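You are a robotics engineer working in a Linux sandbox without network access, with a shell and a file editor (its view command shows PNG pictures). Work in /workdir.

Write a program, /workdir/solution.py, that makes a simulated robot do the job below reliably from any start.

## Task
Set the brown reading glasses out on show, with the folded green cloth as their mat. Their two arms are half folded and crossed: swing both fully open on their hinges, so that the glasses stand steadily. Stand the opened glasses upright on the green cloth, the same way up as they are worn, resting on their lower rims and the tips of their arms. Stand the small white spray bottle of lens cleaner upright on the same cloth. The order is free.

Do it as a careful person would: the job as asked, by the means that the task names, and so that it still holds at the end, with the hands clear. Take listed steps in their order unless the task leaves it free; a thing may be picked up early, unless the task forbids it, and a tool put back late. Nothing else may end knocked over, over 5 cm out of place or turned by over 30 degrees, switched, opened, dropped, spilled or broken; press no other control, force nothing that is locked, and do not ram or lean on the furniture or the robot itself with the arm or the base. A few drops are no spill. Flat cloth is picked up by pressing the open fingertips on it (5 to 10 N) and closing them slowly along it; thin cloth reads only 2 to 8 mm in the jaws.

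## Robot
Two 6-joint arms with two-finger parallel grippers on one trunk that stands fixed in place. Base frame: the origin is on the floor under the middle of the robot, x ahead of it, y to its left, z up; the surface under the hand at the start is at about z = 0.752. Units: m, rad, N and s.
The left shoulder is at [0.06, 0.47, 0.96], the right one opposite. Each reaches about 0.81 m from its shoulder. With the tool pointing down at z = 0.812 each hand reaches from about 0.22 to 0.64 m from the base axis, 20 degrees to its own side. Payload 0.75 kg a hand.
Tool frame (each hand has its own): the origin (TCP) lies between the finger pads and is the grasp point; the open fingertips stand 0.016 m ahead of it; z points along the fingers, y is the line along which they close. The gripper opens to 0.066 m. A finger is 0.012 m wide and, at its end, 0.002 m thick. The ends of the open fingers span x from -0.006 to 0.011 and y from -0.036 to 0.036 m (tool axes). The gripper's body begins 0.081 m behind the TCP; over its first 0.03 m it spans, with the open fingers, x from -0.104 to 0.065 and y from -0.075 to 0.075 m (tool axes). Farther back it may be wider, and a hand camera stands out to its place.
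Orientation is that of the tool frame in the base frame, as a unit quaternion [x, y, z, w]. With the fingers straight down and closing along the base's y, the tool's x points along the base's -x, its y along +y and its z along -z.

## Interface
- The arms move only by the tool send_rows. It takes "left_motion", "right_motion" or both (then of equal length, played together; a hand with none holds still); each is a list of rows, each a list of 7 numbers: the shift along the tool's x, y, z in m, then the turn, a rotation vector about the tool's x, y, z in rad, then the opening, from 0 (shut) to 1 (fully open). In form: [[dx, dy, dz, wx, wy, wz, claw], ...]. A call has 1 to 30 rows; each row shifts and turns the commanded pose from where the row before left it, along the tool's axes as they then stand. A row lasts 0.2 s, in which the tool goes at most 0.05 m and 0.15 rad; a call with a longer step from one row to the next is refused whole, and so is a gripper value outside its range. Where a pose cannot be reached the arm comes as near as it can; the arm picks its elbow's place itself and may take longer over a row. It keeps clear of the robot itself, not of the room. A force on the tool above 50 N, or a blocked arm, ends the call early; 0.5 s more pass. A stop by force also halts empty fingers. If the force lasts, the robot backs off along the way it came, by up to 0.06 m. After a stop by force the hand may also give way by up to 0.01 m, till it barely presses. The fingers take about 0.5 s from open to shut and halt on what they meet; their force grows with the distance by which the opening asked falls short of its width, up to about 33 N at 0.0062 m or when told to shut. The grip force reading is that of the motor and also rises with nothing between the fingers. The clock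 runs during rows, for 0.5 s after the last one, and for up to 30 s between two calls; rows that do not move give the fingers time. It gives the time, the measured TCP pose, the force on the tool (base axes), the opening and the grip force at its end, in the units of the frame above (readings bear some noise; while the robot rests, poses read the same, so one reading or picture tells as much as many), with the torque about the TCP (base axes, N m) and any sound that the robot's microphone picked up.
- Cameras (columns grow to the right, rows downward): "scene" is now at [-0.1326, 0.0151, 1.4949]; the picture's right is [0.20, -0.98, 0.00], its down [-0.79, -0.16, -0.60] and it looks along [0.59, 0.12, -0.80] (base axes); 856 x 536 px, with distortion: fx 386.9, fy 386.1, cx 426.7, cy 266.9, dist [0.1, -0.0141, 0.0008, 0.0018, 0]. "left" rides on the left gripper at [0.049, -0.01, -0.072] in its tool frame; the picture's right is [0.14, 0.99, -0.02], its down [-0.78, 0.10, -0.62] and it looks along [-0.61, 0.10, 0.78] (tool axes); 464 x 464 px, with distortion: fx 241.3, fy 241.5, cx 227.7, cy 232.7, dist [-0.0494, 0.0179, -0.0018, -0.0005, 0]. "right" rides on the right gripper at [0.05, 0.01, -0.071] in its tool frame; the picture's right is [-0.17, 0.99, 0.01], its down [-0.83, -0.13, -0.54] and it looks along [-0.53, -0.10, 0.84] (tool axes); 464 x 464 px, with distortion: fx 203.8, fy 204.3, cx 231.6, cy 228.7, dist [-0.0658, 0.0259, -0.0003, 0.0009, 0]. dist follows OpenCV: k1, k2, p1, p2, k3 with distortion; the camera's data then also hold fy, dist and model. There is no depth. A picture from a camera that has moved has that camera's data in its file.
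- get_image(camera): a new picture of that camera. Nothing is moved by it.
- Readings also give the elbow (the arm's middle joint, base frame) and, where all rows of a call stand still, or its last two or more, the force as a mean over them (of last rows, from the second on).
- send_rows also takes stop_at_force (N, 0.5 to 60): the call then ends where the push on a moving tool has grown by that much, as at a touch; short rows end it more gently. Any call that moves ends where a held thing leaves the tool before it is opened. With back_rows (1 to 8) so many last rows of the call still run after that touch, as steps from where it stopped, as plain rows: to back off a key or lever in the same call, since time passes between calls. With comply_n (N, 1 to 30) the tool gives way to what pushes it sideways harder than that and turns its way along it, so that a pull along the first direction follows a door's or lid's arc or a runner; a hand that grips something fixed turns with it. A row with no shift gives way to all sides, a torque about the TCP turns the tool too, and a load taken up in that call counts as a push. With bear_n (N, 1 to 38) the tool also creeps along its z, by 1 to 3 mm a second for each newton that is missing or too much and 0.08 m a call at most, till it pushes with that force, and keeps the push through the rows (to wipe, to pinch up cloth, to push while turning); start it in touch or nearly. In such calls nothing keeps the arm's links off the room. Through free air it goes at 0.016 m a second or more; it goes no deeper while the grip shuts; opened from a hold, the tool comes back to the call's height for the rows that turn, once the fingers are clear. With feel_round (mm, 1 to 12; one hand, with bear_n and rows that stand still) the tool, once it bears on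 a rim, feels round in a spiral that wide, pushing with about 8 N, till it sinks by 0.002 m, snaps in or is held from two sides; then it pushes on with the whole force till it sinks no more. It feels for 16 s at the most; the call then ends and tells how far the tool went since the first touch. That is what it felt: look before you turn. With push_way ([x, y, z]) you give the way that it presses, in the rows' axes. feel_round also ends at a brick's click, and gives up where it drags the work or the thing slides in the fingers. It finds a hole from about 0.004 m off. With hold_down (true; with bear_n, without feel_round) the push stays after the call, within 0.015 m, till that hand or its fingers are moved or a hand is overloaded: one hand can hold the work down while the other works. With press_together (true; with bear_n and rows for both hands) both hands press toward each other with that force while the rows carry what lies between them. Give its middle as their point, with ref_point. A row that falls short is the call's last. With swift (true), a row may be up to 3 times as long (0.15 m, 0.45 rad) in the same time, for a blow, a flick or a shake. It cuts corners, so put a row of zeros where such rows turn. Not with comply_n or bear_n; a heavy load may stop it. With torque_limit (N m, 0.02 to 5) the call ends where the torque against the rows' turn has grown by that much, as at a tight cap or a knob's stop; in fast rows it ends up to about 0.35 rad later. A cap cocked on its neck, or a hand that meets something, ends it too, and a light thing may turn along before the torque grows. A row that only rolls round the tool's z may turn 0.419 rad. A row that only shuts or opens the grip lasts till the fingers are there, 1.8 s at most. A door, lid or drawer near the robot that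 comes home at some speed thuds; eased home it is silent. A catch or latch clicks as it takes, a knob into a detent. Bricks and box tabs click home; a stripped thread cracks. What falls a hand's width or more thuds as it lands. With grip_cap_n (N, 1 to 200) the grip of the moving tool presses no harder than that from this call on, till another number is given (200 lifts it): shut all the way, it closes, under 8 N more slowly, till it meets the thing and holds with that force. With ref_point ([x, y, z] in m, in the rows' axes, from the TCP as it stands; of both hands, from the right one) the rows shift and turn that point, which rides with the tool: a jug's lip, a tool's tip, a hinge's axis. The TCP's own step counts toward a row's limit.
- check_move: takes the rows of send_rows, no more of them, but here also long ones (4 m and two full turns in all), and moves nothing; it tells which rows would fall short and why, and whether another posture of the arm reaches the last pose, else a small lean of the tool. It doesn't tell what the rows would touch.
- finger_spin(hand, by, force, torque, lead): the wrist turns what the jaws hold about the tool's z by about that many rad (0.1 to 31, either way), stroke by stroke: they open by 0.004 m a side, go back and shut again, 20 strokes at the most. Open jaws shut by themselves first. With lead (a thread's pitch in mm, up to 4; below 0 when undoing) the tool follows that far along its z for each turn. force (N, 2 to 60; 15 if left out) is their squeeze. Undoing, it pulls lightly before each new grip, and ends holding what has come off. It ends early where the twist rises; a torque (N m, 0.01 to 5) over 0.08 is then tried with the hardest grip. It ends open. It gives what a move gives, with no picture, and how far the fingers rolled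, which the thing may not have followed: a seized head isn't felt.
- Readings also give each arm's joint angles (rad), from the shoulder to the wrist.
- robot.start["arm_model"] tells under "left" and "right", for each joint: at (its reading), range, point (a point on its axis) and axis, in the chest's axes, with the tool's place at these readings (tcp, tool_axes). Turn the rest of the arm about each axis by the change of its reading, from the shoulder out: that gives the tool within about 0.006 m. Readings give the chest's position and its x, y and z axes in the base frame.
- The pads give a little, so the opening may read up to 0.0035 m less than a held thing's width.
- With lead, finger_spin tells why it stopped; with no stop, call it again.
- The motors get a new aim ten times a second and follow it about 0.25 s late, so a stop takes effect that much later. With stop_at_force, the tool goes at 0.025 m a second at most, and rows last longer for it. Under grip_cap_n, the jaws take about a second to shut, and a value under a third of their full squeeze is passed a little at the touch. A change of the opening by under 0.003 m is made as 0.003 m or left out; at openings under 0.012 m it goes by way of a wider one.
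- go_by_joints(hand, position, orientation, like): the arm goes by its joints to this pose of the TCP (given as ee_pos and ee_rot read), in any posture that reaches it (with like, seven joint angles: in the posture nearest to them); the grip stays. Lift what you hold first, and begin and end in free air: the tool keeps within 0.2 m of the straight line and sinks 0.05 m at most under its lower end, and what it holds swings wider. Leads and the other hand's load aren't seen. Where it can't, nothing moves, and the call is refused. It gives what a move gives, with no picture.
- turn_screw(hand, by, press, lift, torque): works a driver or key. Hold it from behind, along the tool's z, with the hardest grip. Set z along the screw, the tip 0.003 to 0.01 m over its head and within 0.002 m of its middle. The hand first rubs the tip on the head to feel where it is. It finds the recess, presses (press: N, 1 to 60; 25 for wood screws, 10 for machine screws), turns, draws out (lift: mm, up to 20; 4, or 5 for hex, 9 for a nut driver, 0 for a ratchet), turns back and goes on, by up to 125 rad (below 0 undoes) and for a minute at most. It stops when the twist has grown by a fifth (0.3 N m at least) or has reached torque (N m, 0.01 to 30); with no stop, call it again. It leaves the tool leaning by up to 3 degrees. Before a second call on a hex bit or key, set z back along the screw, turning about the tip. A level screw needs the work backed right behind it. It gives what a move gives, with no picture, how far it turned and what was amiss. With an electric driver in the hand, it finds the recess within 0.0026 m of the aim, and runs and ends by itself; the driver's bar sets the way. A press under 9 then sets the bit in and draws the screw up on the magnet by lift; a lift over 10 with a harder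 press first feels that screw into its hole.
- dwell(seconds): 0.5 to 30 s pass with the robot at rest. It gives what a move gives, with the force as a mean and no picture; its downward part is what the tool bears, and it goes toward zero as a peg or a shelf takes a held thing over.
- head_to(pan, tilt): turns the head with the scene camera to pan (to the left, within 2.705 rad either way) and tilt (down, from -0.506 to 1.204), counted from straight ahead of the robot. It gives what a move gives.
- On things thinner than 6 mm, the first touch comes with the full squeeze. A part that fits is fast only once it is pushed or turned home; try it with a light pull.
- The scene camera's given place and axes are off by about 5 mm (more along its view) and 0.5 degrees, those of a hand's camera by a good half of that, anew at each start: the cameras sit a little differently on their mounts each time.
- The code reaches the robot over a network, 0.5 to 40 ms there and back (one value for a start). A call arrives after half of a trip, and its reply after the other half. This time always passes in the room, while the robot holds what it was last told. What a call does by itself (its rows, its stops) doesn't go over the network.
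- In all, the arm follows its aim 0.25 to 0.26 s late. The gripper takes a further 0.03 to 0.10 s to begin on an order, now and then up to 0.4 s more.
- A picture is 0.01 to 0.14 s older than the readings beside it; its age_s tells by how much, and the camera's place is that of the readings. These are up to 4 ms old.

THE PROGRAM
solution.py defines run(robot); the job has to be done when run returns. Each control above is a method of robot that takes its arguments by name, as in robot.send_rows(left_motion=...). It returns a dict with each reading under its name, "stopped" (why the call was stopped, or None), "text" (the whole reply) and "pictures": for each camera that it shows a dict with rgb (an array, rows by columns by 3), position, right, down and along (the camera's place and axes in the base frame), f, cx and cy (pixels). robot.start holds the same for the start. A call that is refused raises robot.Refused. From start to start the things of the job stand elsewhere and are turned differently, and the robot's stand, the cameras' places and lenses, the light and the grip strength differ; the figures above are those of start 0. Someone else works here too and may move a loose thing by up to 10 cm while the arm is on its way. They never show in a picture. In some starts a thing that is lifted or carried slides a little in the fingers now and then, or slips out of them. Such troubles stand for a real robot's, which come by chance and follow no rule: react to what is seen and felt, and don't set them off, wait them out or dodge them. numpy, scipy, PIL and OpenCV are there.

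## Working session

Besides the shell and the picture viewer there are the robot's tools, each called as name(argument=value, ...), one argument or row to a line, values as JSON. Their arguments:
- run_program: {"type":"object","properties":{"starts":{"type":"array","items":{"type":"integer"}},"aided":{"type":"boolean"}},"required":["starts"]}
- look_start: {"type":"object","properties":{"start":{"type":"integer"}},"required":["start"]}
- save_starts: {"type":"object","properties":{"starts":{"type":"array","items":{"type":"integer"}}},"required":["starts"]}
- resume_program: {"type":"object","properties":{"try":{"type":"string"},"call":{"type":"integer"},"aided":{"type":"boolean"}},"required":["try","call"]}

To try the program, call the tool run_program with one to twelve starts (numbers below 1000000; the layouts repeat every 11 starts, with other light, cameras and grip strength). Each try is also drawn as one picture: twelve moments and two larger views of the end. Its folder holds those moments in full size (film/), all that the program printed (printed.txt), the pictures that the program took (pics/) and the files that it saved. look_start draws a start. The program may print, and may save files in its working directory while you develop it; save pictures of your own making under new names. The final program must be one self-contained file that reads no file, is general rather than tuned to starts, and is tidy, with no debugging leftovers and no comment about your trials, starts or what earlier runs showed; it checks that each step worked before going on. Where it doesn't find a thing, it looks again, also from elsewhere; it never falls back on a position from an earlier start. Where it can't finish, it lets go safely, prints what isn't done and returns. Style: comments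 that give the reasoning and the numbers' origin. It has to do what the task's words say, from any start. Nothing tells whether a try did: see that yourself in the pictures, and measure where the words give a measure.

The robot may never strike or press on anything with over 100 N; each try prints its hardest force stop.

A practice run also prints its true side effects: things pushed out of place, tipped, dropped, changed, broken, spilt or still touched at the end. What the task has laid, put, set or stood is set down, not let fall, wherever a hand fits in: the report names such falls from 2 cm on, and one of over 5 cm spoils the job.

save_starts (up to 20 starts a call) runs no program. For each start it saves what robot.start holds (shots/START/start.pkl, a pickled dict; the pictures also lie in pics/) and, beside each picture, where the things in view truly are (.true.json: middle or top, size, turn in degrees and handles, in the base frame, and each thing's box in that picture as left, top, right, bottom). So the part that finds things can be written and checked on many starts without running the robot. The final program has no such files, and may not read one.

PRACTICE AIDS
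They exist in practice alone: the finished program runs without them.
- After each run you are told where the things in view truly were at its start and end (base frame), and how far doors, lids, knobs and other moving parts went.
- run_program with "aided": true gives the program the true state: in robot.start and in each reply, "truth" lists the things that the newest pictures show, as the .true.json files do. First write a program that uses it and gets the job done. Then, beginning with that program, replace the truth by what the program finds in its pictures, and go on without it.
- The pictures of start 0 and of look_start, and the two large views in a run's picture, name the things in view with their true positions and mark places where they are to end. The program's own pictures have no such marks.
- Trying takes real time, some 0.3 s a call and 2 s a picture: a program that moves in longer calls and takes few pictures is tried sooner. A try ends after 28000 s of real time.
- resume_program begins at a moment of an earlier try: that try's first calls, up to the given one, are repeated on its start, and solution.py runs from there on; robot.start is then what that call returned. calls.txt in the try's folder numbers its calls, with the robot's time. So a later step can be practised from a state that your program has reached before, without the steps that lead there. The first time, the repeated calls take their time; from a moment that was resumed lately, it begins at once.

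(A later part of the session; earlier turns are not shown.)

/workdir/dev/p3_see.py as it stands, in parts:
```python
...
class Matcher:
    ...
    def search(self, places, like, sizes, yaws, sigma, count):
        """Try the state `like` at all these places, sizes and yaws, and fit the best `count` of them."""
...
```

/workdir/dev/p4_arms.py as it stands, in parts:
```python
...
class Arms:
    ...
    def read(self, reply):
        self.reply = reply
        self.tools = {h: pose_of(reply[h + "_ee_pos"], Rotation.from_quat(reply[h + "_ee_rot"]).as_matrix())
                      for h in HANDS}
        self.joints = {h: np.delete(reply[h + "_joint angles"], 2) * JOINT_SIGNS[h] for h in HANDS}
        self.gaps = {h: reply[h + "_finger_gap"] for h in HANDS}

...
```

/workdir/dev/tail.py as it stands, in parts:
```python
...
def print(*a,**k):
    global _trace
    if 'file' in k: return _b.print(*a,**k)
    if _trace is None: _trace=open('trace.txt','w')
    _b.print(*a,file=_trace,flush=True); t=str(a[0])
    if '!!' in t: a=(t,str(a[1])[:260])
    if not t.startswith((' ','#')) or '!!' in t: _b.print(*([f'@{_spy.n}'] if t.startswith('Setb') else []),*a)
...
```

```bash
cd /workdir && cat dev/tail.py; cut -c1-200 runs/017_start8/trace.txt | head -120
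```

```text
# ======== development hooks (not part of the final program)
import pickle as _pk, time as _time, traceback as _tb
def _true_state(T,name):
    if name=='glasses':
        l,r=T['reading glasses left temple'],T['reading glasses right temple']
        a,b=np.array(l['pivot']),np.array(r['pivot']); D=np.linalg.norm(a-b); X=unit(a-b); Z=np.array(l['axis']); Z=unit(Z-X*(Z@X))
        R=np.c_[X,np.cross(Z,X),Z]@rot_x(1.4*DEG)
        return np.r_[pose_state(pose_of((a+b)/2-R@[0,-.3,.231]*D,R),np.zeros(6)),D,l['now']*DEG,r['now']*DEG]
    if name=='bottle':
        b=T['spray bottle']; return np.r_[b['centre'][:2],b['foot_top_z'][0],0,0,b['tilt']*DEG,max(b['size'])/.083]
    c=T['folded cleaning cloth']; k=np.array(c['corners'])[:,:2]; e1=(k[1]-k[0]+k[2]-k[3])/2; e2=(k[2]-k[1]+k[3]-k[0])/2
    if np.linalg.norm(e1)>np.linalg.norm(e2): e1,e2=e2,e1
    s=(np.linalg.norm(e1)+np.linalg.norm(e2))/(.1486+.167)
    return np.r_[k.mean(0),c['centre'][2]-.01*s,heading(e1),0,0,s]
import builtins as _b
_trace=None
def print(*a,**k):
    global _trace
    if 'file' in k: return _b.print(*a,**k)
    if _trace is None: _trace=open('trace.txt','w')
    _b.print(*a,file=_trace,flush=True); t=str(a[0])
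    if '!!' in t: a=(t,str(a[1])[:260])
    if not t.startswith((' ','#')) or '!!' in t: _b.print(*([f'@{_spy.n}'] if t.startswith('Setb') else []),*a)
def _f(v,n=1): return '['+' '.join(f'{a:.{n}f}' for a in np.ravel(v))+']'
def _fs(d,n=0):
    d=np.array(d); return _f(np.r_[d[:3]*1e3,wrap(d[3:6])/DEG,d[6]*(1e3 if len(d)>7 else 100),d[7:]/DEG],n)
class _Spy:
    def __init__(s,r): s.r=r; s.start=r.start; s.Refused=r.Refused; s.last=r.start; s.log=[]; s.truth={}; s.n=0; s.calls=open('moves.txt','w')
    def __getattr__(s,k):
        def call(**kw):
            s.n+=1; rep=getattr(s.r,k)(**kw)
            if k=='get_image':
                s.truth={t['name']:t for t in rep.get('truth') or []}; c=kw['camera']; B=_job.belief
                s.log.append(dict(cam=c,n=s.n,pic=dict(rep['pictures'][c]),truth=s.truth,belief=(B.x.copy(),B.cov.copy(),dict(B.at),dict(B.holder)),read={k:v for k,v in s.last.items() if k not in('pictures','text','truth')}))
            elif 'left_ee_pos' in rep:
                s.last=rep
                extra=[l for l in rep['text'].split('\n') if not l.startswith(('left_','right_','time_s','chest','head','left joints','right joints','stops so far'))]  
                if extra: print(f'#{s.n} !!',extra)
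                for h in HANDS:
                    if h+'_motion' in kw: print(s.n,rep['time_s'],h,len(kw[h+'_motion']),rep[h+'_ee_pos'],rep[h+'_joint angles'],'F',rep[h+'_wrist_force'],'gap',rep[h+'_finger_gap'],rep[h+'_grasp_force'],'other',rep[OTHER[h]+'_finger_gap'],file=s.calls,flush=True)
            return rep
        return call
def _wrap(cls,name,after=None):
    f=getattr(cls,name,None)
    if f is None: return
    def g(self,*a,**k):
        if after is None: print(f"#{_spy.n} t={_spy.last['time_s']:.0f} {name}",*[getattr(x,'name',x) for x in a if isinstance(x,(str,int,np.integer,Shape))])
        r=f(self,*a,**k)
        if after: after(self,a,r)
        return r
    setattr(cls,name,g)
def _acc(B,a,r):
    sh,v=a[0],a[1]; st=np.r_[pose_state(B.pose(sh.name,v),np.zeros(6)),B[sh.name][6:]]; o='      ok '+_fs(st)
    try:
        t=_true_state(_spy.truth,sh.name); d=st-t
        if sh is CLOTH: d[3]=wrap(2*d[3])/2
        if sh is BOTTLE: d[3]=0
        o+=' err '+_fs(d,1)+(' fold '+_f(t[7:]/DEG) if sh is GLASSES else '')
    except KeyError: pass
    print(o)
def _mat(B,a,f):
    print(f"   #{_spy.n} {a[1].camera[0]}:{a[0].name} sup {f.support():.2f} seen {f.share_seen():.2f} sur {f.surprise:.1f} L{f.likeness:.2f}",_f([f.support(p) for p in np.unique(f.parts)],2),'gaps',_f([a[1].gaps[h]*1e3 for h in HANDS]))
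    _spy.log[-1].setdefault('fits',[]).append((a[0].name,f.state,B.eye(a[1]))); _spy.log[-1].setdefault('before',[]).append((B.x.copy(),B.cov.astype('float64'),dict(B.at),dict(B.holder)))
_wrap(Belief,'accept',_acc); _wrap(Belief,'match',_mat)
_wrap(Lookout,'search',lambda s,a,r: print(f'   #{_spy.n} search',a[0].name,a[1].camera,[f'{f.merit():.2f}/{f.support():.2f}@'+_f(f.state[:2],2)+'L'*int(f.state[5]>1) for f in r[:3]]))
_wrap(Planner,'to_push',lambda s,a,r: print('   push',a[1],f'{r[0]:.2f}',*([] if r[2] is None else [_f(r[1].poses[r[2]][:3,3],2),round(heading(r[1].poses[r[2]][:3,0])/DEG),'z',_f(r[3][:,2],2),'x',_f(r[3][:,0],2),r[4]])))
_wrap(Planner,'to_cloth',lambda s,a,r: print('   cloth',a[1],f'{r[0]:.2f}',_f(a[2][:3,2],2),f'h{r[1].poses[-2][2,3]-s.desk:.3f}'))
_wrap(Planner,'choose_grasp',lambda s,a,r: print('   grasp',r[0],'z',_f(r[1][:3,2],2),'x',_f(r[1][:3,0],2)))
for _n in ('pick_up','open_arm','stand_on_cloth','put_down','free_hands','set_aside','let_go'): _wrap(Job,_n)
_wrap(Lookout,'find')
def run(robot):
    global _spy,_job
    _spy=_Spy(robot); t=_time.process_time()
    try: _job=Job(_spy); _job.run()
    except Exception: print(_tb.format_exc()[-900:])
    try:
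        _spy.get_image(camera='scene'); T=_spy.truth; g,c,b=[_true_state(T,n) for n in ('glasses','cloth','bottle')]
        if np.cos(c[3]-_job.belief['cloth'][3])<0: c[3]+=np.pi
        _job.belief.x[_job.belief.at['cloth']]=c
        print('TRUE feet',_f(_job.planner.on_cloth(apply(state_pose(g),GLASSES.FEET[:,:3]*g[6]))*1e3,0),'z',round((g[2]-c[2])*1e3),'tilt',_f(g[4:6]/DEG,0),'fold',_f(g[7:]/DEG),'bottle tilt',round(b[5]/DEG),'in',round(_job.planner.on_cloth(b[:3])*1e3))
    except Exception: pass
    print('cpu',round(_time.process_time()-t),'desk',round(_job.planner.desk,4),*[_f(_job.belief[h][:6]/DEG) for h in HANDS])
    for e in _spy.log: e['pic']['rgb']=cv2.imencode('.png',e['pic']['rgb'])[1]
    _pk.dump(_spy.log,open('log.pkl','wb'))
#0 t=0 find cloth
   #4 search cloth scene ['1.00/0.73@[0.45 -0.05]', '1.00/0.73@[0.45 -0.05]', '1.00/0.73@[0.45 -0.05]']
      ok [412 -46 797 -156 0 -0 107] err [1.5 1.3 -2.1 -0.1 0.3 -0.1 0.7]
   #6 r:cloth sup 0.72 seen 1.00 sur 2.2 L1.00 [0.72] gaps [65.9 65.9]
   #6 r:cloth sup 0.61 seen 1.00 sur 1.9 L1.00 [0.61] gaps [65.9 65.9]
   #6 r:cloth sup 0.53 seen 1.00 sur 2.2 L1.00 [0.53] gaps [65.9 65.9]
   #6 r:cloth sup 0.61 seen 1.00 sur 2.6 L1.00 [0.61] gaps [65.9 65.9]
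   #6 r:cloth sup 0.72 seen 1.00 sur 2.2 L1.00 [0.72] gaps [65.9 65.9]
      ok [410 -49 796 -156 0 0 106] err [-0.4 -2.3 -3.0 -0.6 0.5 0.0 0.7]
#6 t=15 find glasses
   #9 search glasses scene ['0.76/0.43@[0.69 -0.22]', '0.49/0.32@[0.70 -0.34]', '0.46/0.31@[0.69 -0.34]']
      ok [692 -225 796 -156 -0 -0 129 37 39] err [2.0 -5.9 -6.0 -0.3 -0.0 -0.2 -0.3 1.7 -2.2] fold [34.9 41.0]
   #12 r:glasses sup 0.70 seen 1.00 sur 0.9 L1.00 [0.65 0.67 0.76] gaps [65.9 65.9]
      ok [691 -225 796 -155 0 -0 129 36 39] err [0.7 -5.2 -6.1 0.0 0.0 -0.2 -0.6 0.8 -1.6] fold [34.9 41.0]
#12 t=32 find bottle
   #15 search bottle scene ['0.94/0.68@[0.66 -0.07]', '0.92/0.69@[0.67 -0.07]', '0.90/0.67@[0.65 -0.07]']
      ok [659 -69 790 177 -0 -0 98] err [15.1 -0.6 -12.2 0.0 -0.0 -0.2 -7.8]
   #17 r:bottle sup 0.64 seen 1.00 sur 5.0 L0.79 [0.44 0.80 0.59] gaps [65.9 65.9]
      ok [633 -71 799 -176 0 -0 103] err [-11.0 -3.0 -2.9 0.0 0.2 -0.1 -3.1]
#17 t=45 pick_up glasses 1
   cloth right 0.31 [-0.59 0.00 -0.81] h0.035
   push right 4.09 [0.42 -0.03 0.83] -45 z [0.56 -0.56 -0.62] x [-0.60 0.24 -0.76] 0.5
   cloth right 0.63 [-0.59 0.17 -0.79] h0.035
   push right 3.04 [0.30 0.09 0.83] -120 z [0.50 -0.50 -0.71] x [0.79 -0.08 0.61] 0.5
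   cloth right 0.75 [-0.72 0.14 -0.68] h0.035
   push right 2.67 [0.36 -0.15 0.83] 15 z [0.35 -0.61 -0.71] x [0.74 -0.28 0.61] 0.5
   cloth right 0.59 [-0.72 0.14 -0.68] h0.035
   push right 2.69 [0.30 0.09 0.83] -120 z [0.50 -0.50 -0.71] x [-0.67 0.30 -0.68] 0.5
   grasp right z [-0.59 0.00 -0.81] x [0.81 0.00 -0.59]
   #19 r:glasses sup 0.63 seen 1.00 sur 2.5 L1.00 [0.48 0.71 0.75] gaps [65.9 65.9]
      ok [680 -223 800 -155 -0 0 124 35 40] err [-10.2 -3.2 -2.6 0.5 -0.1 -0.1 -5.9 0.5 -1.4] fold [34.9 41.0]
   #21 r:glasses sup 0.60 seen 1.00 sur 2.0 L1.00 [0.51 0.55 0.75] gaps [65.9 65.9]
      ok [681 -223 798 -155 -0 -0 124 36 39] err [-9.1 -3.1 -4.1 0.7 -0.1 -0.2 -6.0 0.8 -2.2] fold [34.9 41.0]
   #27 r:glasses sup 0.54 seen 0.84 sur 2.1 L1.00 [0.56 0.41 0.62] gaps [65.9 26.0]
   #30 r:glasses sup 0.59 seen 0.47 sur 1.1 L1.00 [0.61 0.43 0.75] gaps [65.9 2.1]
#30 t=65 open_arm 1 right
   push right 3.70 [0.42 -0.03 0.83] -45 z [0.56 -0.56 -0.62] x [-0.60 0.24 -0.76] 0.5
   #33 l:glasses sup 0.72 seen 0.63 sur 3.5 L1.00 [0.64 0.66 0.76] gaps [65.9 2.1]
      ok [422 -23 851 -47 -3 3 126 36 39] err [-5.1 1.1 4.3 1.3 -0.3 -1.1 -2.9 0.9 -1.7] fold [34.9 41.0]
   #35 l:glasses sup 0.63 seen 0.70 sur 1.9 L1.00 [0.46 0.73 0.67] gaps [0.0 2.1]
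      ok [423 -23 848 -49 -2 3 127 36 39] err [-3.7 0.4 1.4 -0.2 0.4 -1.4 -2.2 0.9 -1.7] fold [34.9 41.1]
   #43 l:glasses sup 0.75 seen 0.64 sur 1.1 L1.00 [0.68 0.65 0.80] gaps [65.5 2.1]
      ok [421 -20 850 -48 -2 4 127 5 39] err [-5.5 2.6 3.6 1.4 0.1 0.3 -2.6 1.3 0.4] fold [3.9 39.0]
#43 t=91 open_arm 1 right
   push right 0.67 [0.36 -0.03 0.84] -30 z [0.18 -0.68 -0.71] x [0.32 0.72 -0.61] 0.74
   #46 l:glasses sup 0.68 seen 0.77 sur 1.2 L1.00 [0.52 0.77 0.70] gaps [65.5 2.1]
      ok [365 -32 840 -32 -1 1 127 6 39] err [-1.1 1.5 5.4 -0.2 0.3 0.7 -2.0 1.9 -0.2] fold [3.9 39.0]
   #48 l:glasses sup 0.62 seen 0.45 sur 1.9 L1.00 [0.18 0.69 0.64] gaps [0.0 2.1]
      ok [366 -32 835 -33 -0 1 128 6 39] err [-0.2 0.1 1.1 -0.5 0.8 0.3 -1.6 1.6 -0.2] fold [3.9 39.0]
   #59 l:glasses sup 0.68 seen 0.76 sur 1.0 L1.00 [0.54 0.76 0.67] gaps [65.9 2.1]
      ok [367 -32 837 -34 -0 3 128 2 38] err [-0.5 2.0 2.2 -0.4 0.5 1.5 -0.1 2.2 -0.7] fold [0.0 39.0]
#59 t=112 open_arm 2 right
   push right 1.16 [0.36 -0.03 0.84] -60 z [0.68 -0.39 -0.62] x [0.53 -0.31 0.79] 0.74
   #62 l:glasses sup 0.69 seen 0.62 sur 2.1 L1.00 [0.36 0.76 0.75] gaps [65.9 2.1]
      ok [360 -28 831 -61 5 -5 128 2 38] err [-0.3 1.7 1.5 -2.7 5.1 -2.6 -0.6 2.4 -0.7] fold [0.0 39.0]
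   #64 l:glasses sup 0.74 seen 0.42 sur 1.8 L1.00 [0.57 0.81 0.43] gaps [0.0 2.1]
      ok [363 -29 832 -62 3 -4 128 2 39] err [2.7 1.0 2.6 -2.9 3.8 -1.7 -0.6 2.1 -0.4] fold [0.0 39.0]
   #74 l:glasses sup 0.62 seen 0.63 sur 1.4 L1.00 [0.36 0.76 0.61] gaps [65.7 2.1]
      ok [363 -30 828 -62 1 -6 128 2 1] err [3.9 -0.3 0.8 -4.0 1.5 -2.2 -1.2 2.4 -4.4] fold [0.0 5.4]
#74 t=140 stand_on_cloth glasses right
   cloth right 0.03 [-0.56 -0.08 -0.82] h0.035
   #78 l:glasses sup 0.64 seen 0.69 sur 2.7 L1.00 [0.55 0.46 0.81] gaps [65.7 2.1]
      ok [391 -58 840 -65 3 2 128 2 2] err [-1.4 5.1 6.6 -2.9 4.3 -0.8 -1.1 2.2 -3.4] fold [0.0 5.4]
   #78 l:cloth sup 0.64 seen 0.79 sur 0.6 L1.00 [0.64] gaps [65.7 2.1]
      ok [408 -47 798 -155 0 0 106] err [-1.8 -0.2 -1.4 0.3 0.4 0.0 -0.2]
#78 t=150 put_down glasses right
   #87 r:glasses sup 0.59 seen 1.00 sur 2.8 L1.00 [0.39 0.80 0.70] gaps [65.7 65.5]
      ok [398 -64 812 -60 2 2 128 2 3] err [-6.1 4.3 -2.7 0.4 2.0 -0.2 -0.7 2.1 -2.1] fold [0.0 5.0]
   #87 r:cloth sup 0.45 seen 1.00 sur 2.6 L1.00 [0.45] gaps [65.7 65.5]
      ok [409 -47 796 -155 1 -0 105] err [-3.6 0.4 -3.1 0.1 0.6 -0.2 0.1]
#87 t=163 pick_up bottle
   cloth right 0.45 [-0.68 -0.18 -0.71] h0.035
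   grasp right z [-0.68 -0.18 -0.71] x [0.68 0.18 -0.71]
   #90 r:bottle sup 0.67 seen 1.00 sur 1.6 L0.83 [0.40 0.85 0.68] gaps [65.7 65.5]
      ok [643 -67 798 -175 0 -0 105] err [-1.5 1.2 -4.2 0.0 0.3 -0.0 -0.7]
   #92 r:bottle sup 0.65 seen 1.00 sur 1.6 L0.64 [0.44 0.80 0.62] gaps [65.7 65.5]
      ok [643 -66 798 -174 0 0 105] err [-0.5 1.7 -4.0 0.0 0.2 0.1 -0.7]
   #98 r:bottle sup 0.64 seen 1.00 sur 1.4 L0.20 [0.55 0.72 0.51] gaps [65.7 65.5]
#100 t=187 stand_on_cloth bottle right
   cloth right 0.42 [-0.68 -0.19 -0.70] h0.035
   #103 l:bottle sup 0.82 seen 0.48 sur 1.4 L1.00 [0.73 0.76 0.75] gaps [65.7 31.7]
      ok [441 -44 838 -85 2 0 105] err [-1.2 2.8 -0.1 0.0 2.2 -2.0 -0.8]
   #103 l:cloth sup 0.50 seen 0.65 sur 1.4 L1.00 [0.50] gaps [65.7 31.7]
      ok [409 -46 796 -155 1 -0 106] err [-3.1 0.8 -3.8 -0.1 0.6 -0.1 0.3]
#103 t=196 put_down bottle right
   #114 r:bottle sup 0.82 seen 1.00 sur 1.5 L0.90 [0.75 0.80 0.80] gaps [65.7 65.5]
      ok [440 -46 810 -80 1 2 105] err [-0.7 -0.0 -0.9 0.0 0.5 -0.6 -0.7]
   #114 r:cloth sup 0.43 seen 0.94 sur 2.9 L1.00 [0.43] gaps [65.7 65.5]
      ok [409 -47 793 -155 1 -0 106] err [-4.1 -0.2 -5.8 -0.5 0.7 -0.4 1.0]
   #117 r:glasses sup 0.57 seen 1.00 sur 1.3 L1.00 [0.44 0.85 0.46] gaps [65.7 65.5]
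      ok [398 -67 808 -60 1 2 129 1 6] err [-6.2 1.8 -7.3 -0.2 1.0 0.4 -0.4 0.7 0.8] fold [-0.0 4.9]
   #117 r:cloth sup 0.45 seen 1.00 sur 1.9 L1.00 [0.45] gaps [65.7 65.5]
      ok [409 -47 792 -155 1 -0 106] err [-3.9 -0.1 -6.3 -0.4 0.7 -0.4 1.0]
   #117 r:bottle sup 0.81 seen 1.00 sur 1.0 L1.00 [0.75 0.79 0.81] gaps [65.7 65.5]
      ok [440 -46 808 -78 0 2 106] err [-0.8 0.2 -3.3 0.0 0.5 -0.7 -0.2]
#117 t=219 pick_up bottle
   cloth left 0.19 [0.50 0.00 -0.87] h0.035
   cloth right 0.25 [0.35 0.35 -0.87] h0.035
   grasp left z [0.50 0.00 -0.87] x [-0.87 0.00 -0.50]
   #120 l:bottle sup 0.85 seen 1.00 sur 0.7 L1.00 [0.80 0.80 0.83] gaps [65.7 65.5]
      ok [440 -45 807 -79 0 2 106] err [-1.0 0.8 -4.0 0.0 0.4 -0.7 0.1]
   #122 l:bottle sup 0.82 seen 1.00 sur 1.5 L1.00 [0.79 0.77 0.81] gaps [65.7 65.5]
      ok [441 -45 806 -78 0 2 106] err [-0.4 1.3 -4.5 0.0 0.2 -0.5 0.3]
   #125 l:bottle sup 0.75 seen 0.94 sur 1.3 L0.65 [0.71 0.72 0.69] gaps [65.7 65.5]
#127 t=242 set_aside bottle left
   #130 r:bottle sup 0.86 seen 0.48 sur 1.2 L1.00 [0.76 0.81 0.79] gaps [32.5 65.5]
      ok [331 120 829 -91 -0 2 106] err [1.6 0.3 -5.4 0.0 -0.0 0.1 0.2]
#130 t=252 put_down bottle left
   #140 l:bottle sup 0.86 seen 1.00 sur 2.0 L1.00 [0.82 0.82 0.84] gaps [65.9 65.5]
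      ok [328 120 796 -91 -0 -0 106] err [-0.7 1.6 -3.6 0.0 -0.1 -0.5 0.3]
   #140 l:cloth sup 0.45 seen 1.00 sur 1.1 L1.00 [0.45] gaps [65.9 65.5]
      ok [411 -46 794 -155 1 -0 106] err [-1.8 0.1 -4.3 -0.3 0.9 -0.2 0.7]
#140 t=266 pick_up glasses 2
   cloth right 0.01 [-0.59 0.00 -0.81] h0.035
   push right 0.29 [0.42 -0.06 0.83] -60 z [0.48 0.13 -0.87] x [0.19 0.95 0.25] 0.74
   cloth right 0.01 [0.59 0.00 -0.81] h0.035
   push right 0.52 [0.39 -0.06 0.83] -30 z [-0.16 -0.59 -0.79] x [-0.54 0.72 -0.44] 0.74
   cloth right 0.79 [0.72 0.00 -0.69] h0.035
   cloth right 0.13 [-0.72 0.00 -0.69] h0.035
   cloth right 0.01 [-0.31 0.00 -0.95] h0.035
```

```bash
cd /workdir && cat > dev/folds.py <<'E'
import sys,re,glob
for d in sys.argv[1:]:
    L=open(d+'/trace.txt').read().split('\n'); out=[]; cur=None
    for l in L+['#']:
        if l.startswith('#') and '!!' not in l:
            if cur and cur[1]: out.append(f"{cur[0]}:{cur[2]}->{cur[1]}")
            cur=None
            m=re.search(r'open_arm (\d)',l)
            if m: cur=[int(m.group(1)),None,None]
        elif cur and 'fold [' in l:
            t=re.search(r'fold \[(.*?)\]',l).group(1).split()[cur[0]-1]; e=re.search(r'err \[(.*?)\]',l).group(1).split()[6+cur[0]]
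            cur[1]=f'{t}(e{e})'; cur[2]=cur[2] or t
    print(d[5:],*out)
E
python3 dev/folds.py runs/01[2-7]_start*
```

```text
012_start4
012_start9
013_start0
013_start4
013_start9
014_start0
014_start4
014_start9
015_start0
015_start4
015_start9
016_start0
016_start4
016_start9
017_start1 1:33.4->-0.0(e1.0) 2:40.8->-0.0(e-0.9)
017_start10 2:35.5->-0.0(e1.2) 1:41.6->0.0(e0.4)
017_start2 1:34.0->-0.0(e2.4) 2:41.2->-0.0(e-1.2)
017_start5 1:33.9->3.5(e0.4) 1:3.5->0.0(e0.2) 2:38.7->-0.0(e0.6)
017_start7 1:35.3->0.0(e1.6) 2:41.4->-0.0(e-1.8)
017_start8 1:34.9->3.9(e1.3) 1:3.9->0.0(e2.2) 2:39.0->5.4(e-4.4) 2:4.9->-0.0(e3.0) 2:-0.0->-0.0(e1.5)
```

```bash
cd /workdir && cut -c1-200 runs/017_start7/trace.txt | sed -n 35,75p; grep -E '^6[3-9] ' runs/017_start7/moves.txt | cut -c1-200
```

```text
   #26 r:glasses sup 0.70 seen 0.82 sur 2.3 L1.00 [0.61 0.79 0.64] gaps [65.9 25.9]
   #29 r:glasses sup 0.75 seen 0.53 sur 1.4 L1.00 [0.62 0.80 0.62] gaps [65.9 2.6]
#29 t=65 open_arm 1 right
   push right 1.76 [0.42 0.00 0.78] 30 z [-0.53 -0.31 -0.79] x [-0.68 -0.39 0.62] 0.57
   #32 l:glasses sup 0.53 seen 0.77 sur 2.2 L1.00 [0.63 0.49 0.40] gaps [65.9 2.4]
      ok [425 6 787 30 -3 1 126 36 42] err [5.8 0.5 -0.5 0.8 -2.1 0.1 0.2 0.4 0.7] fold [35.3 41.4]
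   #34 l:glasses sup 0.60 seen 0.42 sur 1.3 L1.00 [0.69 0.52 0.43] gaps [0.0 2.6]
      ok [424 7 788 30 -3 0 126 36 42] err [4.4 1.6 0.0 0.7 -1.2 -0.1 -0.2 0.4 0.7] fold [35.3 41.4]
   #44 l:glasses sup 0.55 seen 0.62 sur 0.9 L1.00 [0.69 0.49 0.43] gaps [65.9 2.6]
      ok [423 7 788 29 0 0 126 2 42] err [5.5 1.9 0.9 -0.4 1.2 -0.7 -0.6 1.6 0.1] fold [0.0 41.4]
#44 t=89 open_arm 2 right
   push right 0.57 [0.42 0.01 0.79] 29 z [-0.31 -0.53 -0.79] x [-0.77 -0.34 0.53] 0.74
   #47 l:glasses sup 0.54 seen 0.65 sur 0.2 L1.00 [0.69 0.47 0.41] gaps [65.9 2.6]
      ok [423 7 789 29 1 0 126 2 41] err [5.3 1.8 1.1 -0.6 1.8 -0.5 -0.6 1.7 -0.0] fold [0.0 41.4]
   #49 l:glasses sup 0.68 seen 0.47 sur 0.6 L1.00 [0.73 0.57 0.58] gaps [0.0 2.6]
      ok [423 7 788 29 1 0 126 2 41] err [5.5 1.7 0.3 -0.9 1.9 -0.4 -0.5 1.7 -0.1] fold [0.0 41.4]
   #59 l:glasses sup 0.57 seen 0.76 sur 1.2 L1.00 [0.59 0.58 0.46] gaps [65.9 2.6]
      ok [423 9 790 28 1 -0 126 3 -2] err [6.2 2.8 0.8 -2.2 1.7 -0.4 1.0 2.8 -1.8] fold [0.0 -0.0]
#59 t=108 stand_on_cloth glasses right
   cloth right 2.71 [0.62 0.03 -0.79] h0.035
   #63 l:glasses sup 0.57 seen 0.73 sur 0.9 L1.00 [0.56 0.70 0.38] gaps [65.9 2.6]
      ok [368 171 784 30 -0 -1 126 2 -1] err [4.3 2.8 0.1 -2.4 1.6 -1.4 0.6 2.1 -1.5] fold [0.0 -0.0]
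   #63 l:cloth sup 0.58 seen 1.00 sur 0.9 L1.00 [0.58] gaps [65.9 2.6]
      ok [366 188 743 31 0 -1 100] err [3.6 2.0 -1.7 0.5 0.2 -0.7 0.4]
#63 t=118 put_down glasses right
Setback: the glasses could not be lowered
#69 t=124 free_hands
   #71 l:glasses sup 0.61 seen 0.71 sur 0.6 L1.00 [0.58 0.70 0.47] gaps [65.9 2.6]
      ok [366 170 767 31 2 -0 126 2 -1] err [4.1 1.9 -0.5 -2.0 4.3 -1.7 -0.5 1.8 -1.4] fold [0.0 -0.0]
#71 t=126 set_aside glasses right
   #77 l:glasses sup 0.55 seen 0.65 sur 1.4 L1.00 [0.58 0.51 0.50] gaps [65.9 2.6]
      ok [328 -32 773 90 -6 -2 126 2 -1] err [-0.3 4.3 1.4 -0.3 -2.5 -2.0 -0.2 1.6 -1.3] fold [0.1 -0.0]
#77 t=147 put_down glasses right
   #88 r:glasses sup 0.56 seen 1.00 sur 3.2 L1.00 [0.37 0.75 0.69] gaps [65.9 65.8]
      ok [333 -26 746 91 0 1 126 1 -0] err [1.4 5.2 0.5 0.5 0.0 0.3 0.9 0.9 -0.3] fold [0.1 0.0]
   #88 r:cloth sup 0.62 seen 0.30 sur 1.2 L1.00 [0.62] gaps [65.9 65.8]
#88 t=161 pick_up glasses
   cloth right inf [0.00 0.00 -1.00] h0.035
   cloth right inf [0.00 0.00 -1.00] h0.035
   cloth left 0.28 [-0.31 0.00 -0.95] h0.035
   cloth right inf [0.31 0.00 -0.95] h0.035
64 119.3 right 1 [0.3945, 0.1157, 0.7975] [1.161, 1.063, 0.0, 0.838, -0.55, 0.782, -2.311] F [11.4, 25.3, -7.0] gap 0.0026 16.1 other 0.0659
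65 120.1 right 1 [0.3942, 0.1153, 0.7921] [1.162, 1.061, 0.0, 0.867, -0.583, 0.744, -2.267] F [11.2, 27.2, -8.2] gap 0.0026 16.0 other 0.0659
66 121.1 right 2 [0.3929, 0.1162, 0.7933] [1.162, 1.063, 0.0, 0.853, -0.56, 0.757, -2.29] F [-6.0, -16.9, -0.3] gap 0.0026 16.4 other 0.0659
67 122.0 right 2 [0.3946, 0.1178, 0.7963] [1.162, 1.063, 0.0, 0.848, -0.572, 0.756, -2.279] F [-5.9, -14.6, 1.1] gap 0.0026 16.1 other 0.0659
68 122.9 right 2 [0.3947, 0.1161, 0.7936] [1.161, 1.063, 0.0, 0.855, -0.56, 0.752, -2.285] F [3.8, 11.5, -0.6] gap 0.0026 16.0 other 0.0659
69 124.3 right 4 [0.3984, 0.1175, 0.7901] [1.159, 1.079, 0.0, 0.841, -0.583, 0.745, -2.264] F [-10.4, -21.7, 5.5] gap 0.0026 15.5 other 0.0659
```

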